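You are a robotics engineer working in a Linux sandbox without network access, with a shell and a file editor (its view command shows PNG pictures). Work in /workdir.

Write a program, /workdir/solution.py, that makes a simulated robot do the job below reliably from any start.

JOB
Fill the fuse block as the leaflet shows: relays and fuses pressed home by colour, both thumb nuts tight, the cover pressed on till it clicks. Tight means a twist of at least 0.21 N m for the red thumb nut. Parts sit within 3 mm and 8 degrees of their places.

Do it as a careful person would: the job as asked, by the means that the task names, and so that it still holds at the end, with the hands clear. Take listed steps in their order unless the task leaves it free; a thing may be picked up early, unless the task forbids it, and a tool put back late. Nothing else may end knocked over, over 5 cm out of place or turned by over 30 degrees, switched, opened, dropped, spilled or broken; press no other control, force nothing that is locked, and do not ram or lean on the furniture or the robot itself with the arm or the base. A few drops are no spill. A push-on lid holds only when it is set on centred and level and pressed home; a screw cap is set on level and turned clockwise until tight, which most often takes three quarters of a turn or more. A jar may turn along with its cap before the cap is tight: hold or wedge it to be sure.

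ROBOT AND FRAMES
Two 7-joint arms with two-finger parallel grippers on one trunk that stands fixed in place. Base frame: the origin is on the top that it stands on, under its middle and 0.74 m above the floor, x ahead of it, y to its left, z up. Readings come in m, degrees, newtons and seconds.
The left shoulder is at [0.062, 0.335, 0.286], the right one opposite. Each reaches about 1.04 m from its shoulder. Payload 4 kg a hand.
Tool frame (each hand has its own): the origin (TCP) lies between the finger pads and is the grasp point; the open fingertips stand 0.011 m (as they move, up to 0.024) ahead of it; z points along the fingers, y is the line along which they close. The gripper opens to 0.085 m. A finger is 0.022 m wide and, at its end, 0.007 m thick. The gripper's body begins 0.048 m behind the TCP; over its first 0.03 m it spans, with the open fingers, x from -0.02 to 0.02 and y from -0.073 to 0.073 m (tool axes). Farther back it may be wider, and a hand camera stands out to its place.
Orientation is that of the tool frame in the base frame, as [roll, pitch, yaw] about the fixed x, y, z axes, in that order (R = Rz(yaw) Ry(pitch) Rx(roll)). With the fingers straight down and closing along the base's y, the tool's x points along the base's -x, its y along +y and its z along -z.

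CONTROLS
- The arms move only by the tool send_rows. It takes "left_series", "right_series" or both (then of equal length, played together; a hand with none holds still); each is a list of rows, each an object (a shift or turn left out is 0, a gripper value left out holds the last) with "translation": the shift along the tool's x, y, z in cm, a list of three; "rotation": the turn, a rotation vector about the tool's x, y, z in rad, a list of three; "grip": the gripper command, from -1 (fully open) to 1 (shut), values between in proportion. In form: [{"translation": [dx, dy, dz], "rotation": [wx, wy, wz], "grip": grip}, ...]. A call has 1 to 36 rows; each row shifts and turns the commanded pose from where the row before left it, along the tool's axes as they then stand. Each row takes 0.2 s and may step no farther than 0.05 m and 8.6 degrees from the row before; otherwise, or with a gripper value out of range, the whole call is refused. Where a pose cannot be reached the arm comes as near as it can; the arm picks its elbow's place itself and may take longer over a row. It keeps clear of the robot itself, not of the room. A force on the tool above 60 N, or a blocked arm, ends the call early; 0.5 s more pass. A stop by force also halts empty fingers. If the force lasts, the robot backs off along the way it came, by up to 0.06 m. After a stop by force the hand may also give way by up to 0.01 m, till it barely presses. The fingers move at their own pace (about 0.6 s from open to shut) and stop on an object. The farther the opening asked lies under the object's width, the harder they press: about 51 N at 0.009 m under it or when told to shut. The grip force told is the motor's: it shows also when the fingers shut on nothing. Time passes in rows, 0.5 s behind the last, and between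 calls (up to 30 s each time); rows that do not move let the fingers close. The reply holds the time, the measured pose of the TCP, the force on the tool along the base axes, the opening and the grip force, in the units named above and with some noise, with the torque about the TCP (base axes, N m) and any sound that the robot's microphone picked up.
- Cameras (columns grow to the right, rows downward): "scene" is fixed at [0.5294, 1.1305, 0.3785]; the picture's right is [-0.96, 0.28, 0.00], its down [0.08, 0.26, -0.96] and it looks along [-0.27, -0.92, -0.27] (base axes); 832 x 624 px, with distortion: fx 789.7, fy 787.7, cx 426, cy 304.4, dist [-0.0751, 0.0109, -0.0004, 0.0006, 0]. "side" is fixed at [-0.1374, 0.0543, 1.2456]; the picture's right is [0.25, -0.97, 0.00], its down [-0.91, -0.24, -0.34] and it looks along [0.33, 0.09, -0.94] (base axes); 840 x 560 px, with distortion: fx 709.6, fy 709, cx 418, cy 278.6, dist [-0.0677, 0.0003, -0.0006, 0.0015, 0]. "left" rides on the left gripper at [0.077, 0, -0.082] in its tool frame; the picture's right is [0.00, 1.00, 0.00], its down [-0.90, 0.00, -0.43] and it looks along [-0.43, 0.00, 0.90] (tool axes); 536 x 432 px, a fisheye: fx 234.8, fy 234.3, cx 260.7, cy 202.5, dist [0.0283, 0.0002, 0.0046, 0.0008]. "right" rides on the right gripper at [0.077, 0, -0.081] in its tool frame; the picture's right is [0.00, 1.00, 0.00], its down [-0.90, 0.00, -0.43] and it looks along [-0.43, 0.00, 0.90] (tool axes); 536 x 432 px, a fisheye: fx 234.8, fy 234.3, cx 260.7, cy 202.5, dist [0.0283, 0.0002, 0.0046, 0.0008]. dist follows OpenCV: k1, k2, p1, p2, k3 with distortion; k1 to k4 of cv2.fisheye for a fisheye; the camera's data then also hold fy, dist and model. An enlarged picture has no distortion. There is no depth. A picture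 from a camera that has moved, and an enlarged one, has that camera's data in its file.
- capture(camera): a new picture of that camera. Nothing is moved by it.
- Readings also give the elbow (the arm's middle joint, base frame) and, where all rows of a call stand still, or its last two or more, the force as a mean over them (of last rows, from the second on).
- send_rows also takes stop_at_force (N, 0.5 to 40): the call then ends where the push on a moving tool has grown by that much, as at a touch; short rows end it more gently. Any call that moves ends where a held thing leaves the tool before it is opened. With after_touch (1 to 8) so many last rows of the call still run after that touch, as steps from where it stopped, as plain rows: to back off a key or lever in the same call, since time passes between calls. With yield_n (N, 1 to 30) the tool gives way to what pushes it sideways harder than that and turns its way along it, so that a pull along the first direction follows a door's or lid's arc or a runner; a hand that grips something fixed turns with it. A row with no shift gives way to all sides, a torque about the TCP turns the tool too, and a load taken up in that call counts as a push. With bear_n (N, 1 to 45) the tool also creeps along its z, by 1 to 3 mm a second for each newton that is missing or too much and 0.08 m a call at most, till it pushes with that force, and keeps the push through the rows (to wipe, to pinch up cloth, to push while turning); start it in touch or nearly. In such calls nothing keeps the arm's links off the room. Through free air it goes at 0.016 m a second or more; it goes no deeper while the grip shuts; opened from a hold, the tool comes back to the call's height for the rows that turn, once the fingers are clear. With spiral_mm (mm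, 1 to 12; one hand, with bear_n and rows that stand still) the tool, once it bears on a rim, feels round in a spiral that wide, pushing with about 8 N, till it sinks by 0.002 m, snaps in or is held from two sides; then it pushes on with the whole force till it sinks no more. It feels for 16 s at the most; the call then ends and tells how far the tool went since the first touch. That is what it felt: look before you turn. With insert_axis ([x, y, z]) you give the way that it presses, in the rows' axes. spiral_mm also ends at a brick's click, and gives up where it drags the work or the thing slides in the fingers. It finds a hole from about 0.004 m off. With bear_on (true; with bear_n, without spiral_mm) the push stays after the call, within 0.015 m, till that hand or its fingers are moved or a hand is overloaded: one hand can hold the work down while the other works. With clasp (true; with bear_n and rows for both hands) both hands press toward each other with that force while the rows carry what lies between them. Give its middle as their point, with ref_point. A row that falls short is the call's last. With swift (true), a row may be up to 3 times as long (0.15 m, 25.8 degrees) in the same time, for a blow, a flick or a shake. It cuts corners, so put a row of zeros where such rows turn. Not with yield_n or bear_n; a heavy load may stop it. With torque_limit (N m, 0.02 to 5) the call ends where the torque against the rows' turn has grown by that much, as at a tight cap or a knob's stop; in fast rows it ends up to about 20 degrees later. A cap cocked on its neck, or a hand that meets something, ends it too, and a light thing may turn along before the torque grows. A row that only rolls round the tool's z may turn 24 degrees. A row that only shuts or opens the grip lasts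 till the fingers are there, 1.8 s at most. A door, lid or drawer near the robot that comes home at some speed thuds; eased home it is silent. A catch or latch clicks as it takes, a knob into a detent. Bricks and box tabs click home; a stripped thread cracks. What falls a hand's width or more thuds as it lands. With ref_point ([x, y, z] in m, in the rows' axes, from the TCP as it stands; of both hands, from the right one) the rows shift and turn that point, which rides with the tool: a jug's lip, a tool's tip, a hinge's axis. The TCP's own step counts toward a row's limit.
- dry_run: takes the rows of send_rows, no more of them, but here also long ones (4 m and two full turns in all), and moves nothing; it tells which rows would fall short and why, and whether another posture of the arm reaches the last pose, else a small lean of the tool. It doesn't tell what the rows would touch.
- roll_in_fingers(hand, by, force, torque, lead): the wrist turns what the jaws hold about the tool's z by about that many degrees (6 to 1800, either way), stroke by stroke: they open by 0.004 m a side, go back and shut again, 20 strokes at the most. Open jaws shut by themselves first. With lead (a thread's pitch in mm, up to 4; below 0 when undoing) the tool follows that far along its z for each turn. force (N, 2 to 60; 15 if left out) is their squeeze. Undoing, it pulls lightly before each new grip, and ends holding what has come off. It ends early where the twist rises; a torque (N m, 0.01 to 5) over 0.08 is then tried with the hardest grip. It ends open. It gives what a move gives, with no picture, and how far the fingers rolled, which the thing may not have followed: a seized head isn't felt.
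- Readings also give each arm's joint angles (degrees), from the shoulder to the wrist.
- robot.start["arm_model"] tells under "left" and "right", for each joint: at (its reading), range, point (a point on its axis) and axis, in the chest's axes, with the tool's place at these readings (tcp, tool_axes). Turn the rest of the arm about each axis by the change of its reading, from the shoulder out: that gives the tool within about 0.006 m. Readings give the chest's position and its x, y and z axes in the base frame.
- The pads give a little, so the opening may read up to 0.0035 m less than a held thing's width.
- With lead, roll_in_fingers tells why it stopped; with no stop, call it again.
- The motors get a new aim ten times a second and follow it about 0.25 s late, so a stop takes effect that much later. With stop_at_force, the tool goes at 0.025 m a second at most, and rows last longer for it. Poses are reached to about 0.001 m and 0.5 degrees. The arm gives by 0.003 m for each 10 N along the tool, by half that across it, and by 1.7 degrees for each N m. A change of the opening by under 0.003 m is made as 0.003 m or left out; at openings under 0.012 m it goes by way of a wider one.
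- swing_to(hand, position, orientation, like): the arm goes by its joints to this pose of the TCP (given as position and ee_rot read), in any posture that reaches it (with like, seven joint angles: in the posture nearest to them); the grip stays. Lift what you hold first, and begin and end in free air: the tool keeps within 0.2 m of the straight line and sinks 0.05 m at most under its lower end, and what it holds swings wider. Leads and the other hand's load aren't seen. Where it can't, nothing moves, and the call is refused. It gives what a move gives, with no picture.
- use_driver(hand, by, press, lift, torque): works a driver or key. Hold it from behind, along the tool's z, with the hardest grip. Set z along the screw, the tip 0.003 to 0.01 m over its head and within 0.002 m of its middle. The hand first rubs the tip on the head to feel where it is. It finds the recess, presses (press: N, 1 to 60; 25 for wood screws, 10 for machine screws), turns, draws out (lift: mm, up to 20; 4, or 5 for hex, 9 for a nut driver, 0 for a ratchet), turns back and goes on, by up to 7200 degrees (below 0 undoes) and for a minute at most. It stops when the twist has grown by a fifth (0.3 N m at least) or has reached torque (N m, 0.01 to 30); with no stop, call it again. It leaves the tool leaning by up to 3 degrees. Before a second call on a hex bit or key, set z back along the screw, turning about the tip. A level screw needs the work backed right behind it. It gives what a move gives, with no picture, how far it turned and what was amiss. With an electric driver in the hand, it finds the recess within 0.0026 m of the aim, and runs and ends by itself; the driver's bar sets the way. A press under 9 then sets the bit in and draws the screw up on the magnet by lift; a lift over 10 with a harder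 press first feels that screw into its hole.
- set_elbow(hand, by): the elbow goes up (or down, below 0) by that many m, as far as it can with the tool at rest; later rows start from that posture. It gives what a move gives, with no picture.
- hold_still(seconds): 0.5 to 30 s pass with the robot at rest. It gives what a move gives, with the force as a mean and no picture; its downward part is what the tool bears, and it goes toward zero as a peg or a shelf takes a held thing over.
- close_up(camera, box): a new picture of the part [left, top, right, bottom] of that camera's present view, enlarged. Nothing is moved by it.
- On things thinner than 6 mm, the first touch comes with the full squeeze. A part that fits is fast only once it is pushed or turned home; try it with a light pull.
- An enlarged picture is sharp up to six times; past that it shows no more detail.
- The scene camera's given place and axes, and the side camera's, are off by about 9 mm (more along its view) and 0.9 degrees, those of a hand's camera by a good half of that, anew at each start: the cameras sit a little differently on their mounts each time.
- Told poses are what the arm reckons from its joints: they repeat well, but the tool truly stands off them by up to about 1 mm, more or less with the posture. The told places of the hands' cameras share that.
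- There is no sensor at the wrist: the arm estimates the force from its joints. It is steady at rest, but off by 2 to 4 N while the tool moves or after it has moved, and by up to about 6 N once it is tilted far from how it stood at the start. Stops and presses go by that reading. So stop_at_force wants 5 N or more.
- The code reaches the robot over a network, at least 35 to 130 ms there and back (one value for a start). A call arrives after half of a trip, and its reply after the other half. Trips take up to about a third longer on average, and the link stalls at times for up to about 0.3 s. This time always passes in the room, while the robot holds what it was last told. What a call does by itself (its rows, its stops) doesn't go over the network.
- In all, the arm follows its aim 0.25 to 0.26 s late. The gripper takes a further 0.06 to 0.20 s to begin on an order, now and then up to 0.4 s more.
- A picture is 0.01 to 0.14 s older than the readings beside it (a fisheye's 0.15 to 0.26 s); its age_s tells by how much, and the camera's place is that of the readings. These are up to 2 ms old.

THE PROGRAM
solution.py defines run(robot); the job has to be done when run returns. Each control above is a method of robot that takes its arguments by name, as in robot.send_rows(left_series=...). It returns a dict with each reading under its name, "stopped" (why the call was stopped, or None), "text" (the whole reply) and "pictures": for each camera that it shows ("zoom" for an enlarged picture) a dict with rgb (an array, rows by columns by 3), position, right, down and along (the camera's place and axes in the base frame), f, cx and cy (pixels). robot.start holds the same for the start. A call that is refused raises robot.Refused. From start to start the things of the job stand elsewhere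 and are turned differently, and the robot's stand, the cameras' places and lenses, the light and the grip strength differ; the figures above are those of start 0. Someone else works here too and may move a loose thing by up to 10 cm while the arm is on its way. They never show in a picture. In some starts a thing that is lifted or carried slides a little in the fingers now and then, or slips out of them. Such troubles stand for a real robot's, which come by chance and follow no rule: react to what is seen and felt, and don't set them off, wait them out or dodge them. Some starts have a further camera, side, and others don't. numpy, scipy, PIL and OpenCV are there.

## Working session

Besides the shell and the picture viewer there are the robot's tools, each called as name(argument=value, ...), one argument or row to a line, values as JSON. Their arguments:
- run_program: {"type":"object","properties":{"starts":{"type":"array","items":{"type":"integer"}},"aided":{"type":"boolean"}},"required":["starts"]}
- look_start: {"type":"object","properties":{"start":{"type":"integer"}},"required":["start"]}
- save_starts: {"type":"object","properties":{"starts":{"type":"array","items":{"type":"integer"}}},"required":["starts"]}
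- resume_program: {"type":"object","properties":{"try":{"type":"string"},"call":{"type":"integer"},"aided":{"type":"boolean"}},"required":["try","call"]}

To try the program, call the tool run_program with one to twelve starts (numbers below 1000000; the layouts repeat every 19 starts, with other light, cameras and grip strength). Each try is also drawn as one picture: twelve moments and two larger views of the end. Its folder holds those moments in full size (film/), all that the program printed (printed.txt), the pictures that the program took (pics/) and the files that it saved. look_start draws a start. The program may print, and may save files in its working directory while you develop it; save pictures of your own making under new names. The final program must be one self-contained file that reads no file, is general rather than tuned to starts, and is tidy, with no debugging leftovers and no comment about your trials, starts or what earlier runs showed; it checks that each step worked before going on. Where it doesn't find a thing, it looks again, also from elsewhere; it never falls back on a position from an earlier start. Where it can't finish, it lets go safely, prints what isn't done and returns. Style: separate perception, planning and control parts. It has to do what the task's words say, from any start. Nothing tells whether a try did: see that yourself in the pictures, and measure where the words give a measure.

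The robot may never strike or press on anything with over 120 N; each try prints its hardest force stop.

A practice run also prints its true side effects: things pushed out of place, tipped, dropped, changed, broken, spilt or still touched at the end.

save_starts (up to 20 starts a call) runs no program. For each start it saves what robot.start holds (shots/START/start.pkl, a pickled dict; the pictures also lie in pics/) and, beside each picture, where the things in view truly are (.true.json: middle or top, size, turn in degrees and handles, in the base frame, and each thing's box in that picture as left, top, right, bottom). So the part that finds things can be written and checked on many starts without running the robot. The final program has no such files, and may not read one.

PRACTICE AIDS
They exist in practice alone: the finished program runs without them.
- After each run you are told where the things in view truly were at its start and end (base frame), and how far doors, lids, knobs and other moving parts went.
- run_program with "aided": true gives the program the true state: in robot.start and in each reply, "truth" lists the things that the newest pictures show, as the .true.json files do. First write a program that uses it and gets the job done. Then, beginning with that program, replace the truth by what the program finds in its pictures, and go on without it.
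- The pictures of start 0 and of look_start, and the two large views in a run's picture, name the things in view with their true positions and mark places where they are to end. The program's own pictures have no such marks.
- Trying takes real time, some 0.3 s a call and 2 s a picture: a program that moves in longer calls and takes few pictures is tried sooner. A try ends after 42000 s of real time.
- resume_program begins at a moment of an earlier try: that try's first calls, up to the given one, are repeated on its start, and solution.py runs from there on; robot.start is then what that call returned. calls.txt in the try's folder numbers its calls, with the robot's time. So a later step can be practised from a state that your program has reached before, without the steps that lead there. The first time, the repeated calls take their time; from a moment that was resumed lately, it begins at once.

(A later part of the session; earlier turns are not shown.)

```bash
cd /workdir && cat src/00_head.py src/10_frames.py src/20_things.py src/22_hand.py
```

```text
"""Fill the fuse block as its leaflet shows, with two arms and their hand cameras.

The parts of the program, in order: frames, the shapes of the things, perception,
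planning, control and the job. Lengths are in metres (in millimetres where they are
multiplied by MM), angles in degrees and poses are 4 x 4 matrices in the base frame.
"""
import contextlib
import functools
import itertools
import re
from collections import Counter
from dataclasses import dataclass, field, replace

import cv2
import numpy as np
from scipy.optimize import least_squares
from scipy.spatial import cKDTree
from scipy.spatial.transform import Rotation

MM = 1e-3
UP = np.array([0.0, 0.0, 1.0])


class Setback(Exception):
    """A step did not work out; it can be tried again after a new look."""
# ======================================================================================
# Frames
# ======================================================================================

def frame(position=(0, 0, 0), axes=np.eye(3)):
    pose = np.eye(4)
    pose[:3, :3], pose[:3, 3] = axes, position
    return pose


def shift(x=0.0, y=0.0, z=0.0):
    return frame((x, y, z))


def turn(axis, degrees):
    i, j = {'x': (1, 2), 'y': (2, 0), 'z': (0, 1)}[axis]
    c, s = np.cos(np.radians(degrees)), np.sin(np.radians(degrees))
    pose = np.eye(4)
    pose[i, i], pose[i, j], pose[j, i], pose[j, j] = c, -s, s, c
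    return pose


def twist(motion):
    """The pose for a shift (first three numbers) and a rotation vector in radians."""
    return frame(motion[:3], cv2.Rodrigues(np.array(motion[3:], float))[0])


def invert(pose):
    return frame(-pose[:3, 3] @ pose[:3, :3], pose[:3, :3].T)


def carry(pose, points):
    return np.asarray(points) @ pose[:3, :3].T + pose[:3, 3]


def rotation_of(pose):
    return Rotation.from_matrix(pose[:3, :3]).as_rotvec()


def heading_of(pose):
    return np.degrees(np.arctan2(pose[1, 0], pose[0, 0]))


def gap_between(a, b):
    """Distance and angle between two poses."""
    step = invert(a) @ b
    return np.linalg.norm(step[:3, 3]), np.degrees(np.linalg.norm(rotation_of(step)))


def between(a, b, share):
    step = invert(a) @ b
    return a @ twist(np.r_[step[:3, 3], rotation_of(step)] * share)


def straight(a, b, stride=0.04, swivel=8.0):
    """Poses on the straight way from a to b, the last being b."""
    distance, angle = gap_between(a, b)
    count = int(max(1, np.ceil(distance / stride), np.ceil(angle / swivel)))
    return [between(a, b, (i + 1) / count) for i in range(count)]


def unit(vectors):
    return vectors / np.maximum(np.linalg.norm(vectors, axis=-1, keepdims=True), 1e-12)


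def downward(position, yaw, lean=0.0):
    """A tool pose with the fingers down and the camera on the side that yaw points to.

    A positive lean tips the fingers towards the camera's side.
    """
    return frame(position) @ turn('z', yaw) @ turn('x', 180) @ turn('y', lean)
# ======================================================================================
# The shapes of the things
# ======================================================================================

class Solid:
    """A convex outline in the x-y plane, drawn out along z and then placed. Sizes in mm.

    Its role is 'body' (in the thing's colour), 'metal' or 'mark' (only seen, no bulk).
    """

    def __init__(self, outline, low, high, role='body', rounding=0.0, place=np.eye(4)):
        self.role, self.rounding = role, rounding * MM
        self.round = len(outline) > 8
        self.rings = [carry(place, np.c_[outline, np.full(len(outline), z)] * MM)
                      for z in (low, high)]
        self.axis = place[:3, 2]
        self.sides = unit(np.cross(np.roll(self.rings[0], -1, 0) - self.rings[0], self.axis))
        normals = np.vstack([self.sides, -self.axis, self.axis])
        anchors = np.vstack([self.rings[0], self.rings[0][0], self.rings[1][0]])
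        self.planes = np.c_[normals, -(normals * anchors).sum(1)]

    def edges(self):
        """Each edge's ends, the normals of its two faces and whether it shows as a crease."""
        bottom, top = self.rings
        for i, side in enumerate(self.sides):
            following = (i + 1) % len(self.sides)
            if self.role == 'mark':
                yield top[i], top[following], self.axis, self.axis, True
                continue
            yield top[i], top[following], side, self.axis, True
            yield bottom[i], bottom[following], side, -self.axis, True
            yield bottom[i], top[i], side, self.sides[i - 1], not self.round


def box(width, depth, low, high, x=0.0, y=0.0, **more):
    corners = np.array([[-1, -1], [1, -1], [1, 1], [-1, 1]])
    return Solid(corners * [width / 2, depth / 2] + [x, y], low, high, **more)


def disc(diameter, low, high, x=0.0, y=0.0, **more):
    angles = np.arange(24) * np.pi / 12
    return Solid(np.c_[np.cos(angles), np.sin(angles)] * diameter / 2 + [x, y], low, high, **more)


def pin(width, length, x=0.0, y=0.0, heading=0):
    half, end = width / 2, width / 2 - 0.75
    outline = [(-half, 0.2), (-half, 1.4 - length), (-end, -length),
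               (end, -length), (half, 1.4 - length), (half, 0.2)]
    place = shift(x * MM, y * MM) @ turn('z', heading) @ turn('x', 90)
    return Solid(outline, -0.35, 0.35, 'metal', place=place)


class Shape:
    """Some solids, with points along their edges that pictures can be matched against."""

    def __init__(self, solids, spacing=2.0):
        self.solids = solids
        bulk = [solid for solid in solids if solid.role != 'mark']
        count = max(len(solid.planes) for solid in bulk)
        self.planes = np.array([np.resize(solid.planes, (count, 4)) for solid in bulk])
        self.is_body = np.array([solid.role == 'body' for solid in bulk])
        self.corners = np.vstack([ring for solid in bulk for ring in solid.rings])
        body = np.vstack([ring for solid in bulk if solid.role == 'body' for ring in solid.rings])
        self.body_corners, self.low, self.high = body, body.min(0), body.max(0)
        self.middle = (self.low + self.high) / 2
        self.radius = np.linalg.norm(self.corners - self.middle, axis=1).max()
        samples = []
        for solid in solids:
            owner = bulk.index(solid) if solid in bulk else -1
            for start, end, first, second, creased in solid.edges():
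                length = np.linalg.norm(end - start)
                count = int(np.ceil(length / (spacing * MM)))
                inset = solid.rounding * (first + second) / (1 + first @ second)
                samples += [(start + (end - start) * (i + 0.5) / count - inset, (end - start) / length,
                             first, second, solid.rounding, length / count, creased, owner)
                            for i in range(count)]
        (self.cores, self.tangents, self.firsts, self.seconds, self.roundings, self.lengths,
         self.creased, self.owners) = map(np.array, zip(*samples))
        self.skeleton = np.vstack([self.corners, self.cores[self.owners >= 0]])
        self.bounds = self.corners.min(0), self.corners.max(0)

    def distances(self, points):
        """At least how far the points (in the shape's frame) are from it; inside is negative."""
        return (self.planes[..., :3] @ points.T + self.planes[..., 3:]).max(1).min(0)

    def crossings(self, points, eye, grown=0.0):
        """Where the line from each point (0) to the eye (1) enters and leaves each solid."""
        at_point = points @ self.planes[..., :3].transpose(0, 2, 1) + self.planes[:, None, :, 3] - grown
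        change = (self.planes[..., :3] @ eye + self.planes[..., 3] - grown)[:, None] - at_point
        share = -at_point / np.where(np.abs(change) < 1e-12, 1e-12, change)
        return (np.where(change <= -1e-12, share, -np.inf).max(2),
                np.where(change > -1e-12, share, np.inf).min(2))


@dataclass(frozen=True, eq=False)
class Kind:
    """A sort of part. Its frame lies in the middle of its body's underside, z up when fitted."""
    name: str
    shape: Shape
    colours: tuple
    rests: tuple        # the ways in which it can lie on a level top
    twins: tuple        # turns about z after which it fits just as well
    hold_depth: float   # how far below its top the fingertips go to fit it
    engage: float       # how far above its seat it first meets the block

    @property
    def size(self):
        return self.shape.high - self.shape.low

    def attitudes(self):
        """Its rests at all headings that look different, each standing on the level z = 0."""
        found = {}
        for rest, heading in itertools.product(self.rests, range(0, 360, 15)):
            pose = turn('z', heading) @ rest
            corners = carry(pose, self.shape.body_corners if rest is UPRIGHT else self.shape.corners)
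            pose = frame([*-carry(pose, self.shape.middle)[:2], -corners[:, 2].min()]) @ pose
            looks = frozenset(map(tuple, np.round(carry(pose, self.shape.corners) / MM, 1) + 0.0))
            found.setdefault(looks, pose)
        return list(found.values())


def fuse_solids(width, depth, height, head, pitch, pin_width, pin_length):
    return [box(width, depth, 0, height - head + 0.5, rounding=0.3),
            box(width + 0.95, depth + 0.9, height - head, height, rounding=0.3),
            pin(pin_width, pin_length, -pitch), pin(pin_width, pin_length, pitch)]


UPRIGHT, HEAD_DOWN = np.eye(4), turn('x', 180)
ON_FACE, ON_EDGE = turn('x', 90), turn('y', 90)
RELAY_PINS = ((0, 7.9, 0), (-8.3, 0, 90), (8.3, 0, 90), (0, -8.3, 90))
RELAY_STRIPE = (21.5, 3.8, 9.6)     # length, width and distance from the middle

RELAY = Kind('relay', Shape([box(27.8, 27.8, 0, 25, rounding=1.2),
                             box(*RELAY_STRIPE[:2], 24, 25.1, y=RELAY_STRIPE[2], role='mark'),
                             *(pin(6.3, 11, *place) for place in RELAY_PINS)]),
             ('black', 'grey', 'green'),
             (UPRIGHT, HEAD_DOWN, *(ON_FACE @ turn('z', roll) for roll in (0, 90, 180, 270))),
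             (0,), 15 * MM, 11 * MM)
MAXI = Kind('maxi fuse', Shape(fuse_solids(28.2, 8.0, 21.6, 2.5, 8.13, 8.0, 12.6)),
            ('orange', 'blue', 'green', 'red'), (UPRIGHT, ON_FACE, ON_EDGE, HEAD_DOWN),
            (0, 180), 12 * MM, 12.6 * MM)
BLADE = Kind('blade fuse', Shape(fuse_solids(18.2, 4.2, 12.2, 1.9, 4.6, 5.2, 6.4), 1.5),
             ('red', 'blue', 'beige', 'yellow', 'green'), (UPRIGHT, ON_FACE, ON_EDGE, HEAD_DOWN),
             (0, 180), 7.5 * MM, 6.4 * MM)
MAIN = Kind('main fuse', Shape([box(28.5, 16.5, 0, 11.2, rounding=0.8),
                                box(67.2, 16, 5.2, 6.2, role='metal'),
                                *(disc(8.5, 5, 6.3, x, role='mark') for x in (-25.05, 25.05))]),
            ('teal',), (UPRIGHT, ON_FACE, HEAD_DOWN), (0, 180), 9 * MM, 18 * MM)
NUT = Kind('thumb nut', Shape([disc(27.6, 8, 18, rounding=0.6), disc(16, 0, 8.5),
                               disc(8.5, 17, 18.1, role='mark'),
                               disc(9.5, -1, 0.1, role='mark', place=HEAD_DOWN)]),
           ('red',), (UPRIGHT, HEAD_DOWN, ON_FACE, turn('x', 125)),
           tuple(range(0, 360, 30)), 9 * MM, 17 * MM)
COVER = Kind('cover', Shape([box(70.5, 12.5, 55, 76, rounding=1.5),
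                             box(263.8, 148.8, 0, 55.5, role='metal')], 5),
             ('black',), (UPRIGHT,), (0, 180), 17 * MM, 12 * MM)
LOOSE_KINDS = (MAIN, NUT, RELAY, MAXI, BLADE)


@dataclass(frozen=True, eq=False)
class Seat:
    """A place on the block: what belongs there, and its pose in the block's frame."""
    label: str
    kind: Kind
    colour: str
    pose: np.ndarray


def seat_row(kind, fillings, first, pitch, y, z):
    return [Seat(label, kind, colour, shift((first + i * pitch) * MM, y * MM, z * MM))
            for i, (label, colour) in enumerate(fillings)]


# The block's frame lies on the bench under the middle relay socket, with x along the rows
# and y towards the connector. The seats are in the order of the leaflet's steps.
SEATS = (
    seat_row(MAIN, [('125 A', 'teal')], 80.5, 0, -81, 39)
    + seat_row(NUT, [('inner stud', 'red'), ('outer stud', 'red')], 55.45, 50.1, -81, 45.3)
    + seat_row(RELAY, [('MAIN', 'black'), ('FUEL', 'grey'), ('FAN', 'green'),
                       ('START', 'black'), ('SPARK', 'grey')], -95, 47.5, 0, 48)
    + seat_row(MAXI, [('40 A', 'orange'), ('60 A', 'blue'), ('30 A', 'green'), ('50 A', 'red')],
               -102, 38.65, -58.3, 49.4)
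    + seat_row(BLADE, [('10 A', 'red'), ('15 A', 'blue'), ('5 A', 'beige'), ('20 A', 'yellow'),
                       ('15 A', 'blue'), ('30 A', 'green')], -108, 25.8, -95.05, 43.4)
    + seat_row(COVER, [('top', 'black')], 0, 0, -45, 22.5))

# For each kind of socket: its size and where its slots are, in mm.
SOCKETS = {RELAY: ((32.4, 32.4), [place[:2] for place in RELAY_PINS]),
           MAXI: ((32.8, 14.7), [(-8.13, 0), (8.13, 0)]),
           BLADE: ((22.4, 12.2), [(-4.6, 0), (4.6, 0)])}
SLOTS = np.vstack([carry(seat.pose, np.c_[SOCKETS[seat.kind][1], [-0.77] * len(SOCKETS[seat.kind][1])] * MM)
                   for seat in SEATS if seat.kind in SOCKETS])


def block_solids():
    solids = [box(250, 138.5, 22, 34, y=-45), box(264.4, 149.7, 0, 22.5, y=-45),
              box(68, 24, 2, 20.5, y=41.5), box(22, 24, 0, 7, -100, 40), box(22, 24, 0, 7, 100, 40)]
    for seat in SEATS:
        x, y, z = seat.pose[:3, 3] / MM
        if seat.kind in SOCKETS:
            solids.append(box(*SOCKETS[seat.kind][0], 33, z, x, y))
        elif seat.kind is NUT:
            solids += [disc(18, 33, 44.3, x, y), disc(7.7, 43, 61, x, y)]
    return solids


BLOCK = Shape(block_solids(), 6)
STUDS = Shape([solid for solid in BLOCK.solids if solid.round])
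TRAY_TOP = 18 * MM
TRAY_PLACES = [(kind, shift(*np.array([first + i * pitch, y, z]) * MM))
               for kind, count, first, pitch, y, z in ((RELAY, 5, -95.5, 47.6, 57.7, 18), (MAXI, 4, -99.7, 42, 0, 18),
                                                       (BLADE, 6, -103.7, 29, -56, 18), (MAIN, 1, 83.2, 0, 7.9, 23))
               for i in range(count)]
TRAY = Shape([box(255, 167, 0, 18, rounding=1), disc(7, 17, 26, 74, -31), disc(7, 17, 26, 105.8, -60.5),
              box(10, 26, 17, 29, 58.2, 8), box(10, 26, 17, 29, 108.2, 8)], 6)


# The leaflet stands like a tent behind its front edge, which runs along x.
LEAFLET = Shape([Solid([(0, 0), (260, 0), (170, 245)], -220, 220,
                       place=frame(axes=np.array([[0, 0, 1], [1, 0, 0], [0, 1, 0]])))], 10)
TRUNK = Shape([disc(104, 0, 45), box(72, 72, 40, 90), box(200, 56, 86, 107, -25),
               disc(46, 0, 800, place=shift(z=0.1) @ turn('y', -12))], 8)
ARM_BASE = Shape([disc(106, 0, 345)], 10)


@dataclass(eq=False)
class Part:
    """A thing that has been seen, and how well its shape matched the pictures."""
    kind: Kind
    colour: str
    pose: np.ndarray
    quality: float = 0.0
    views: list = field(default_factory=list)   # the newest ones that show it at this pose

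    @property
    def middle(self):
        return carry(self.pose, self.kind.shape.middle)

    @property
    def body(self):
        return self.kind.shape, self.pose

    def __str__(self):
        return f'{self.colour} {self.kind.name}'
def tip_reach(opening):
    """How far the fingertips stand ahead of the tool's origin."""
    return np.sqrt(0.0571 ** 2 - (opening / 2 - 0.0049) ** 2) - 0.0325


def hand_shape(opening):
    return hand_shape_in_steps(round(opening / (0.5 * MM)))


@functools.cache
def hand_shape_in_steps(half_millimetres):
    """The gripper, its camera and the wrist in the tool's frame."""
    gap = half_millimetres / 4
    tip = tip_reach(2 * gap * MM) / MM
    solids = [box(40, 80, -95, -48), disc(84, -170, -80), disc(92, -300, -170),
              box(42, 46, -118, -76, 79), box(50, 92, -178, -132, 62), box(24, 50, -128, -78, -48)]
    for side in (turn('z', 0), turn('z', 180)):
        sideways = side @ frame(axes=np.array([[0, 0, 1], [1, 0, 0], [0, 1, 0]]))
        knuckle = [(gap, tip - 40), (12, -62), (45, -75), (min(gap + 55, 73), tip - 88), (gap + 28, tip - 40)]
        solids += [box(22, 7, tip - 37.5, tip, y=gap + 3.5, place=side),
                   box(15, 7, tip - 42, tip - 6, y=gap + 10, place=side),
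                   Solid(knuckle, -19.5, 19.5, place=sideways)]
    return Shape(solids, 4)
```

```bash
cd /workdir && cat src/30_view.py src/32_fit.py src/34_overview.py src/36_slots.py
```

```text
# ======================================================================================
# Perception: pictures
# ======================================================================================

NOMINAL_MOUNT = shift(0.077, 0, -0.0813) @ turn('z', 90) @ turn('x', -25.5)


class View:
    """A hand camera's picture, plain or enlarged, with the place it was taken from."""

    def __init__(self, picture, tool, mount, opening, gains=(1, 1, 1)):
        self.rgb, self.gains = picture['rgb'], gains
        self.focal = np.array([picture['f'], picture.get('fy', picture['f'])])
        self.centre = np.array([picture['cx'], picture['cy']])
        self.fisheye = picture['dist'] if picture.get('model') == 'fisheye' else None
        self.size = np.array(self.rgb.shape[1::-1])
        self.tool, self.camera = tool, tool @ mount
        self.hands = [(hand_shape(opening), tool)]
        self.edge_maps = {}

    @property
    def eye(self):
        return self.camera[:3, 3]

    @property
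    def colours(self):
        """The picture without the camera's colour cast."""
        return self.rgb * np.float32(self.gains)

    def project(self, points):
        local = (np.asarray(points) - self.eye) @ self.camera[:3, :3]
        if self.fisheye is None:
            return local[..., :2] / np.maximum(local[..., 2:], 1e-6) * self.focal + self.centre
        radius = np.maximum(np.linalg.norm(local[..., :2], axis=-1, keepdims=True), 1e-9)
        angle = np.arctan2(radius, local[..., 2:])
        bent = angle * np.polyval([*self.fisheye[::-1], 1], angle ** 2)
        return local[..., :2] / radius * bent * self.focal + self.centre

    def on_level(self, pixels, height):
        """Where the rays through these pixels of an enlarged picture meet a level plane."""
        flat = (np.asarray(pixels) - self.centre) / self.focal
        rays = np.concatenate([flat, np.ones_like(flat[..., :1])], -1) @ self.camera[:3, :3].T
        return self.eye + rays * (height - self.eye[2]) / rays[..., 2:]

    def scale(self, point):
        """Pixels per metre at a point."""
        return self.focal[0] / ((point - self.eye) @ self.camera[:3, 2])

    def holds(self, pixels, border=0):
        return np.all((pixels >= border) & (pixels <= self.size - 1 - border), axis=-1)

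    def cover(self, point_sets, grown=0):
        """A mask of the pixels inside the outline of any of the convex sets of points."""
        mask = np.zeros(self.rgb.shape[:2], np.uint8)
        for points in point_sets:
            ahead = points[(points - self.eye) @ self.camera[:3, 2] > 0.02]
            if len(ahead) > 2:
                cv2.fillConvexPoly(mask, cv2.convexHull(np.int32(self.project(ahead).round())), 1)
        if grown:
            mask = (cv2.dilate if grown > 0 else cv2.erode)(mask, round_kernel(abs(grown)))
        return mask > 0

    def edge_map(self, blur=0):
        """The colour gradients' tensor (xx, xy, yy), relative to the brightness around."""
        if blur not in self.edge_maps:
            if blur:
                self.edge_maps[blur] = cv2.GaussianBlur(self.edge_map(), (0, 0), blur)
            else:
                image = cv2.GaussianBlur(self.rgb.astype(np.float32), (0, 0), 0.8)
                level = cv2.blur(image.mean(2), (15, 15))[..., None] + 25
                x, y = (cv2.Sobel(image, -1, *order) / (8 * level) for order in ((1, 0), (0, 1)))
                self.edge_maps[0] = np.dstack([(x * x).sum(2), (x * y).sum(2), (y * y).sum(2)])
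        return self.edge_maps[blur]


def round_kernel(radius):
    return cv2.getStructuringElement(cv2.MORPH_ELLIPSE, (2 * max(1, round(radius)) + 1,) * 2)


def solids_of(bodies, role=None):
    return [carry(pose, np.vstack(solid.rings)) for shape, pose in bodies
            for solid in shape.solids if role in (None, solid.role)]


def pick_pixels(image, pixels):
    """The image's values at these (column, row) positions."""
    pixels = np.asarray(pixels, np.float32)
    flat = pixels.reshape(-1, 2)
    rows = -(-len(flat) // 1024)
    grid = np.resize(flat, (rows, min(len(flat), 1024), 2))
    values = cv2.remap(image, grid, None, cv2.INTER_LINEAR, borderMode=cv2.BORDER_REPLICATE)
    return values.reshape(-1, *image.shape[2:])[:len(flat)].reshape(pixels.shape[:-1] + image.shape[2:])
# ======================================================================================
# Perception: fitting a shape to the edges in pictures
# ======================================================================================

def hidden(points, eye, bodies, grown=0.0):
    """Which of the points the bodies, pairs of shape and pose, keep from the eye."""
    result = np.zeros(len(points), bool)
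    if not len(points):
        return result
    centre = points.mean(0)
    spread, way = np.linalg.norm(points - centre, axis=1).max(), unit(eye - centre)
    for shape, pose in bodies:
        if np.linalg.norm(np.cross(carry(pose, shape.middle) - centre, way)) < spread + shape.radius:
            back = invert(pose)
            enter, leave = shape.crossings(carry(back, points), carry(back, eye), grown)
            result |= ((enter < leave) & (leave > 0) & (leave < 1)).any(0)
    return result


class Outline:
    """The points of a placed shape's edges that a view should show."""

    def __init__(self, shape, pose, view, blockers=()):
        eye = carry(invert(pose), view.eye)
        sight = unit(eye - shape.cores)
        first, second = (shape.firsts * sight).sum(1) > 0, (shape.seconds * sight).sum(1) > 0
        keep = np.flatnonzero((first != second) | (first & shape.creased))
        rim, owners = (first != second)[keep], shape.owners[keep]
        bisectors = unit(shape.firsts[keep] + shape.seconds[keep])
        across = np.cross(shape.tangents[keep], sight[keep])
        lengths = shape.lengths[keep] * np.linalg.norm(across, axis=1)
        across = unit(across) * np.where((across * bisectors).sum(1) < 0, -1, 1)[:, None]
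        points = shape.cores[keep] + shape.roundings[keep, None] * np.where(rim[:, None], across, bisectors)
        enter, leave = shape.crossings(points, eye)
        others = (enter < leave) & (owners != np.arange(len(enter))[:, None])
        on_body = shape.is_body[owners] & (owners >= 0)
        rim &= ~(others & (shape.is_body[:, None] == on_body)).any(0)
        points, across = carry(pose, points), across @ pose[:3, :3].T
        pixels = view.project(points)
        unhidden = ~(others & (leave > 0)).any(0)
        seen = unhidden & view.holds(pixels, 3)
        seen[seen] = ~hidden(points[seen] + 0.5 * MM * unit(view.eye - points[seen]), view.eye, blockers)
        self.in_sight = lengths[seen & on_body].sum() / max(lengths[unhidden & on_body].sum(), 1e-9)
        self.view, self.points, self.across, self.pixels = view, points[seen], across[seen], pixels[seen]
        self.body_rim = (rim & on_body)[seen]
        self.weights = (lengths * np.where(rim, 1.0, 0.5))[seen] / MM
        step = view.project(self.points + self.across * 0.1 * MM) - self.pixels
        self.normals, self.scales = unit(step), np.linalg.norm(step, axis=1) / (0.1 * MM)

    def strength(self, offsets, blur=0.0):
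        """How clearly (0 to 1) an edge runs the right way, at pixel offsets from the points."""
        xx, xy, yy = np.moveaxis(pick_pixels(self.view.edge_map(blur), self.pixels[:, None] + offsets), -1, 0)
        x, y = self.normals.T[..., None]
        contrast = np.sqrt(np.maximum((xx - yy) * (x * x - y * y) + 4 * xy * x * y, 0))
        return contrast / (contrast + 0.04)

    def match(self, reach):
        """How far outside each point the picture's edge lies, and how clear that edge is."""
        span = max(reach * np.median(self.scales), 1.5)
        steps = np.arange(-np.ceil(1.5 * span) - 1, np.ceil(1.5 * span) + 2)
        profile = self.strength(self.normals[:, None] * steps[:, None])
        before, here, after = profile[:, :-2], profile[:, 1:-1], profile[:, 2:]
        peaks = here * (here >= before) * (here >= after)
        best = np.argmax(peaks * np.exp(-0.5 * (steps[1:-1] / span) ** 2), axis=1)
        before, here, after, peaks = (a[np.arange(len(best)), best] for a in (before, here, after, peaks))
        fraction = np.clip(0.5 * (after - before) / np.maximum(2 * here - before - after, 1e-6), -0.5, 0.5)
        return (steps[1:-1][best] + fraction) / self.scales, peaks

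    def support(self):
        """For each point, 0 to 1: the picture has a clear edge right there."""
        offsets, clarity = self.match(0.6 * MM)
        tolerance = np.where(self.body_rim, 0.3, 0.45) * MM + 0.6 / self.scales
        return np.clip(clarity / 0.6, 0, 1) * np.exp(-0.5 * (offsets / tolerance) ** 2)


def fit_pose(shape, pose, views, spread, blockers=(), axes=np.eye(3), reaches=(3, 2, 1.2, 0.7, 0.5)):
    """Move a shape onto the edges that the views show.

    spread: how far it may be off, in mm along and in degrees about the given axes.
    """
    pivot = frame(carry(pose, shape.middle), axes)
    prior = 1 / np.r_[np.array(spread[:3]) * MM, np.radians(spread[3:])] ** 2
    motion, now = np.zeros(6), pose
    for reach in np.array(reaches) * MM:
        slopes, offsets, weights = [np.zeros((0, 6))], [[]], [[]]
        for view in views:
            outline = Outline(shape, now, view, [*blockers, *view.hands])
            if len(outline.points):
                offset, clarity = outline.match(reach)
                lever = np.cross(outline.points - carry(now, shape.middle), outline.across)
                slopes.append(np.c_[outline.across @ axes, lever @ axes])
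                offsets.append(offset)
                weights.append(outline.weights * clarity ** 2 / (0.4 * MM + 1.5 / outline.scales) ** 2)
        slopes, offsets, weights = map(np.concatenate, (slopes, offsets, weights))
        step = np.zeros(6)
        for _ in range(5):
            trust = weights / (1 + ((slopes @ step - offsets) / (0.4 * reach)) ** 2)
            step = np.linalg.solve(slopes.T * trust @ slopes + np.diag(prior),
                                   slopes.T @ (trust * offsets) - prior * motion)
        motion = motion + step
        now = pivot @ twist(motion) @ invert(pivot) @ pose
    return now


@dataclass
class Agreement:
    """How well a placed shape agrees with some views."""
    quality: float    # the share of its visible edges that the pictures show, its outline counting double
    gain: float       # mm of edges that are there, less those that are not
    in_sight: float   # the share of its body's edges that the best view can see


def agreement(shape, pose, views, blockers=()):
    shown = expected = gain = in_sight = 0.0
    for view in views:
        outline = Outline(shape, pose, view, [*blockers, *view.hands])
        if len(outline.points):
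            support = outline.support()
            shown += outline.weights @ support
            expected += outline.weights.sum()
            gain += outline.weights @ (support - np.where(outline.body_rim, 0.35, 0.45))
            in_sight = max(in_sight, outline.in_sight)
    return Agreement(shown / max(expected, 1.0), gain, in_sight)


def slide_onto_edges(shape, pose, view, reach, blockers=()):
    """The best level shift of a shape within some reach, and what it gains."""
    outline = Outline(shape, pose, view, blockers)
    if len(outline.points) < 5:
        return pose, -np.inf
    middle = carry(pose, shape.middle)
    grid = np.linspace(-reach, reach, 13)
    shifts = np.array([(x, y, 0) for x in grid for y in grid])
    blur = max(1, round(0.4 * (grid[1] - grid[0]) * view.scale(middle)))
    gains = outline.weights @ (outline.strength(view.project(middle + shifts) - view.project(middle), blur) - 0.3)
    return frame(shifts[gains.argmax()]) @ pose, gains.max()
# ======================================================================================
# Perception: the large things, from an overview of the bench
# ======================================================================================

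def greenness(rgb):
    return (rgb[..., 1] - rgb[..., 0]) / (rgb[..., 1] + rgb[..., 0] + 20.0)


def white_balance(views):
    """The gains that make the large white things in a camera's wide views a pale cream."""
    pixels = np.vstack([view.rgb[:view.size[1] // 2].reshape(-1, 3) for view in views])
    pixels = pixels[pixels.max(1) < 252]
    white = np.median(pixels[pixels.min(1) >= np.percentile(pixels.min(1), 95)], 0)
    gains = np.array([1.0, 0.985, 0.94]) / white
    return gains / gains.mean()


class Overhead:
    """Wide views laid flat onto one level, as a map: rows along x, columns along y."""
    STEP = 2.5 * MM
    CORNER = np.array([-0.15, -1.1])

    def __init__(self, views, height, known=()):
        grid = np.stack(np.mgrid[:400, :880], -1) * self.STEP + self.CORNER
        points = np.dstack([grid, np.full(grid.shape[:2], height)])
        self.rgb, best = np.zeros((*grid.shape[:2], 3), np.float32), np.full(grid.shape[:2], 0.6)
        for view in views:
            pixels, steepness = view.project(points), unit(view.eye - points)[..., 2]
            across, down = np.moveaxis((pixels - view.centre) / view.focal, -1, 0)
            past_fingers = (down < 0.13) | ((np.abs(across) < 0.27) & (down < 0.45))
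            clear = view.holds(pixels) & past_fingers & (np.hypot(across, down) < 1.0) & (steepness > 0.6)
            colours = pick_pixels(view.colours, pixels)
            bench = clear & (greenness(colours) > 0.04)
            take = clear & (steepness > best)
            if bench.sum() > 1000:
                self.rgb[take], best[take] = colours[take] * 110 / np.median(colours[bench]), steepness[take]
        self.seen = best > 0.6
        self.hue, self.saturation, self.value = np.moveaxis(cv2.cvtColor(self.rgb, cv2.COLOR_RGB2HSV), -1, 0)
        self.green = greenness(self.rgb) > 0.04
        spots = cv2.findNonZero(cv2.erode(np.uint8(self.green & (self.value > 70)), np.ones((9, 9))))
        self.bench = cv2.fillConvexPoly(np.zeros(best.shape, np.uint8), cv2.convexHull(spots), 1) > 0
        self.dark = np.clip((125 - self.value) / 50, 0, 1) * (self.bench & ~self.green)
        self.white = np.clip((self.rgb.min(2) - 120) / 20, 0, 1) * (self.bench & ~self.green)
        self.open = self.bench & ~self.footprints(known, 25 * MM)

    def place(self, cells):
        return np.asarray(cells) * self.STEP + self.CORNER

    def cells(self, points):
        return (np.asarray(points)[..., :2] - self.CORNER) / self.STEP

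    def near(self, point, reach=0.05):
        """Whether some of the bench lies within reach of a point."""
        low, high = np.maximum(self.cells([point - reach, point + reach]), 0).astype(int)
        return self.bench[low[0]:high[0], low[1]:high[1]].any()

    def footprints(self, bodies, margin):
        covered = np.zeros(self.seen.shape, np.uint8)
        for shape, pose in bodies:
            outline = cv2.convexHull(np.int32(self.cells(carry(pose, shape.corners))[:, ::-1]))
            cv2.fillConvexPoly(covered, outline, 1)
        return cv2.distanceTransform(1 - covered, cv2.DIST_L2, 3) * self.STEP <= margin

    def matches(self, image, layers, count=3, headings=range(0, 360, 3)):
        """The level poses on the open bench at which a pattern fits the image best, with their scores.

        The pattern is painted in layers; each is a weight for the image's mean over it and
        a list of rectangles (width, depth, x, y in mm).
        """
        reach = max(np.hypot(w / 2 + abs(x), d / 2 + abs(y)) for _, layer in layers for w, d, x, y in layer)
        half = int(reach * MM / self.STEP)
        offsets = np.stack(np.mgrid[-half:half + 1, -half:half + 1], -1) * self.STEP / MM
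        best, turned = np.zeros(image.shape), np.zeros(image.shape)
        for heading in headings:
            local, painted = offsets @ turn('z', heading)[:2, :2], np.full(offsets.shape[:2], -1)
            for number, (_, layer) in enumerate(layers):
                for width, depth, x, y in layer:
                    painted[(np.abs(local[..., 0] - x) <= width / 2) & (np.abs(local[..., 1] - y) <= depth / 2)] = number
            pattern = sum(weight * (painted == number) / np.sum(painted == number)
                          for number, (weight, _) in enumerate(layers))
            score = cv2.filter2D(np.float32(image), -1, np.float32(pattern)) * self.open
            turned[score > best], best = heading, np.maximum(best, score)
        found = []
        for _ in range(count):
            row, column = np.unravel_index(best.argmax(), best.shape)
            found.append((shift(*self.place((row, column))) @ turn('z', turned[row, column]), best[row, column]))
            cv2.circle(best, (int(column), int(row)), 16, 0, -1)
        return found


def spot_block(views):
    """Roughly where the block may be, the likeliest pose first."""
    overhead = Overhead(views, 40 * MM)
    sockets = [(*SOCKETS[seat.kind][0], *seat.pose[:2, 3] / MM) for seat in SEATS if seat.kind in SOCKETS]
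    return overhead.matches(overhead.dark, [(-0.4, [(295, 180, 0, -45)]), (1, [(262, 148, 0, -45)]), (-0.3, sockets)])


def spot_tray(views, known):
    overhead = Overhead(views, TRAY_TOP, known)
    pockets = [(22, 22, x, 58) for x in range(-96, 97, 48)]
    return overhead.matches(overhead.white, [(-0.8, [(280, 192, 0, 0)]), (1, [(255, 167, 0, 0)]), (-0.2, pockets)])


def spot_cover(views, known):
    """Candidates for the smoked cover: a dark handle on a dull patch of bench."""
    overhead = Overhead(views, 70 * MM, known)
    dull = np.clip(1 - greenness(overhead.rgb) / np.median(greenness(overhead.rgb)[overhead.green]), 0, 1)
    shade = (np.log(110 / np.clip(overhead.value, 30, 110)) + 0.5 * dull) * (overhead.seen & overhead.open)
    layers = [(0.5, [(250, 135, 0, 0)]), (-1, [(100, 45, 0, 0)]), (1, [(70, 13, 0, 0)])]
    return overhead.matches(shade, layers, 5, range(0, 180, 3))


def spot_leaflet(views, known):
    overhead = Overhead(views, 0.0, known)
    layers = [(-1, [(470, 35, 0, -2.5)]), (1, [(430, 15, 0, 7.5)])]
    return overhead.matches(overhead.white, layers, 3, range(-150, -30, 2))


def spot_clutter(views, known):
    """Bodies for the large, brightly coloured things that have no part in the job."""
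    overhead = Overhead(views, 60 * MM, known)
    coloured = np.uint8((overhead.saturation > 0.6) & (overhead.value > 70) & ~overhead.green)
    bodies = []
    for outline in cv2.findContours(coloured, cv2.RETR_EXTERNAL, cv2.CHAIN_APPROX_SIMPLE)[0]:
        centre, size, angle = cv2.minAreaRect(np.ascontiguousarray(outline[:, 0, ::-1]))
        width, depth = np.array(size) * overhead.STEP / MM
        if cv2.contourArea(outline) * overhead.STEP ** 2 > (36 * MM) ** 2 and min(width, depth) > 50:
            shape = Shape([box(width + 10, depth + 10, 0, min(max(width, depth), 140))], 10)
            bodies.append((shape, shift(*overhead.place(centre)) @ turn('z', angle)))
    return bodies
# ======================================================================================
# Perception: the block's slots, which tell where it is and how each camera sits
# ======================================================================================

SLOT_LEVEL = 46 * MM


def find_slots(view):
    """The pixels of small dark spots on an even ground."""
    per_mm = view.scale(view.on_level(view.size / 2, SLOT_LEVEL)) * MM
    grey = cv2.GaussianBlur(view.rgb.mean(2, dtype=np.float32), (0, 0), 0.7)
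    wide, narrow = round_kernel(2.1 * per_mm), round_kernel(1.0 * per_mm)
    span = len(wide)
    darkness = 1 - grey / np.maximum(cv2.morphologyEx(grey, cv2.MORPH_CLOSE, wide), 1)
    count, labels, boxes, _ = cv2.connectedComponentsWithStats(np.uint8(darkness > 0.3))
    found = []
    for label in range(1, count):
        left, top, width, height, area = boxes[label]
        if not 3 < area / per_mm ** 2 < 45 or not view.holds(np.array([[left, top], [left + width, top + height]]), span).all():
            continue
        window = np.s_[top - span:top + height + span, left - span:left + width + span]
        spot = np.uint8(labels[window] == label)
        ground = grey[window][cv2.dilate(spot, wide) > cv2.dilate(spot, narrow)]
        if len(ground) and np.percentile(ground, 10) > 0.7 * np.median(ground) > 35:
            moments = cv2.moments(spot * (darkness[window] - 0.25))
            found.append([moments['m10'] / moments['m00'] + left - span, moments['m01'] / moments['m00'] + top - span])
    return np.reshape(found, (-1, 2))


def match_slots(view, block, reach, swivel=0):
    """Pair the slots in a view with the block's: their numbers in SLOTS and their pixels.

    The block may be off by that reach and by that many degrees.
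    """
    pixels = find_slots(view)
    best = np.zeros(0, int), np.zeros((0, 2))
    if not len(pixels):
        return best
    seen = carry(invert(block), np.array([view.on_level(pixels, height) for height in SLOTS[:, 2]]))[..., :2]
    centre = SLOTS.mean(0)
    for angle, zoom in itertools.product(np.arange(-swivel, swivel + 1), (1, 0.975, 1.025)[:3 if swivel else 1]):
        offsets = seen - (zoom * carry(turn('z', angle), SLOTS - centre) + centre)[:, None, :2]
        slots, spots = np.nonzero(np.linalg.norm(offsets, axis=2) < reach)
        if len(slots):
            offsets = offsets[slots, spots]
            group = max(cKDTree(offsets).query_ball_point(offsets, 2 * MM), key=len)
            if len(group) > len(best[0]):
                best = slots[group], pixels[spots[group]]
    return best


def calibrate(sightings, block):
    """A camera's mount and the block's pose, from that camera's views with their matched slots."""
    spread = np.r_[[6 * MM] * 3, np.radians([0.7] * 3), [30 * MM] * 2, np.radians(10)]

    def poses(guess):
        motion = guess * spread
        return NOMINAL_MOUNT @ twist(motion[:6]), block @ twist([*motion[6:8], 0, 0, 0, motion[8]])

    def misfits(guess):
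        mount, pose = poses(guess)
        errors = [guess]
        for view, slots, pixels in sightings:
            view.camera, points = view.tool @ mount, carry(pose, SLOTS[slots])
            errors.append((view.project(points) - pixels).ravel() / view.scale(points.mean(0)) / (0.4 * MM))
        return np.concatenate(errors)

    guess = least_squares(misfits, np.zeros(9), loss='soft_l1').x
    return *poses(guess), np.median(np.abs(misfits(guess))) * 0.4 * MM


def local_block(view, block, near):
    """The block's pose as the slots near a point give it in this view, or None."""
    slots, pixels = match_slots(view, block, 3 * MM)
    if len(slots) < 2:
        return None
    points = carry(block, SLOTS[slots])
    offsets = np.array([view.on_level(pixel, point[2]) for pixel, point in zip(pixels, points)]) - points
    weights = 1 / (np.linalg.norm(points - near, axis=1) + 20 * MM) ** 2
    return frame(np.average(offsets, 0, weights)) @ block
```

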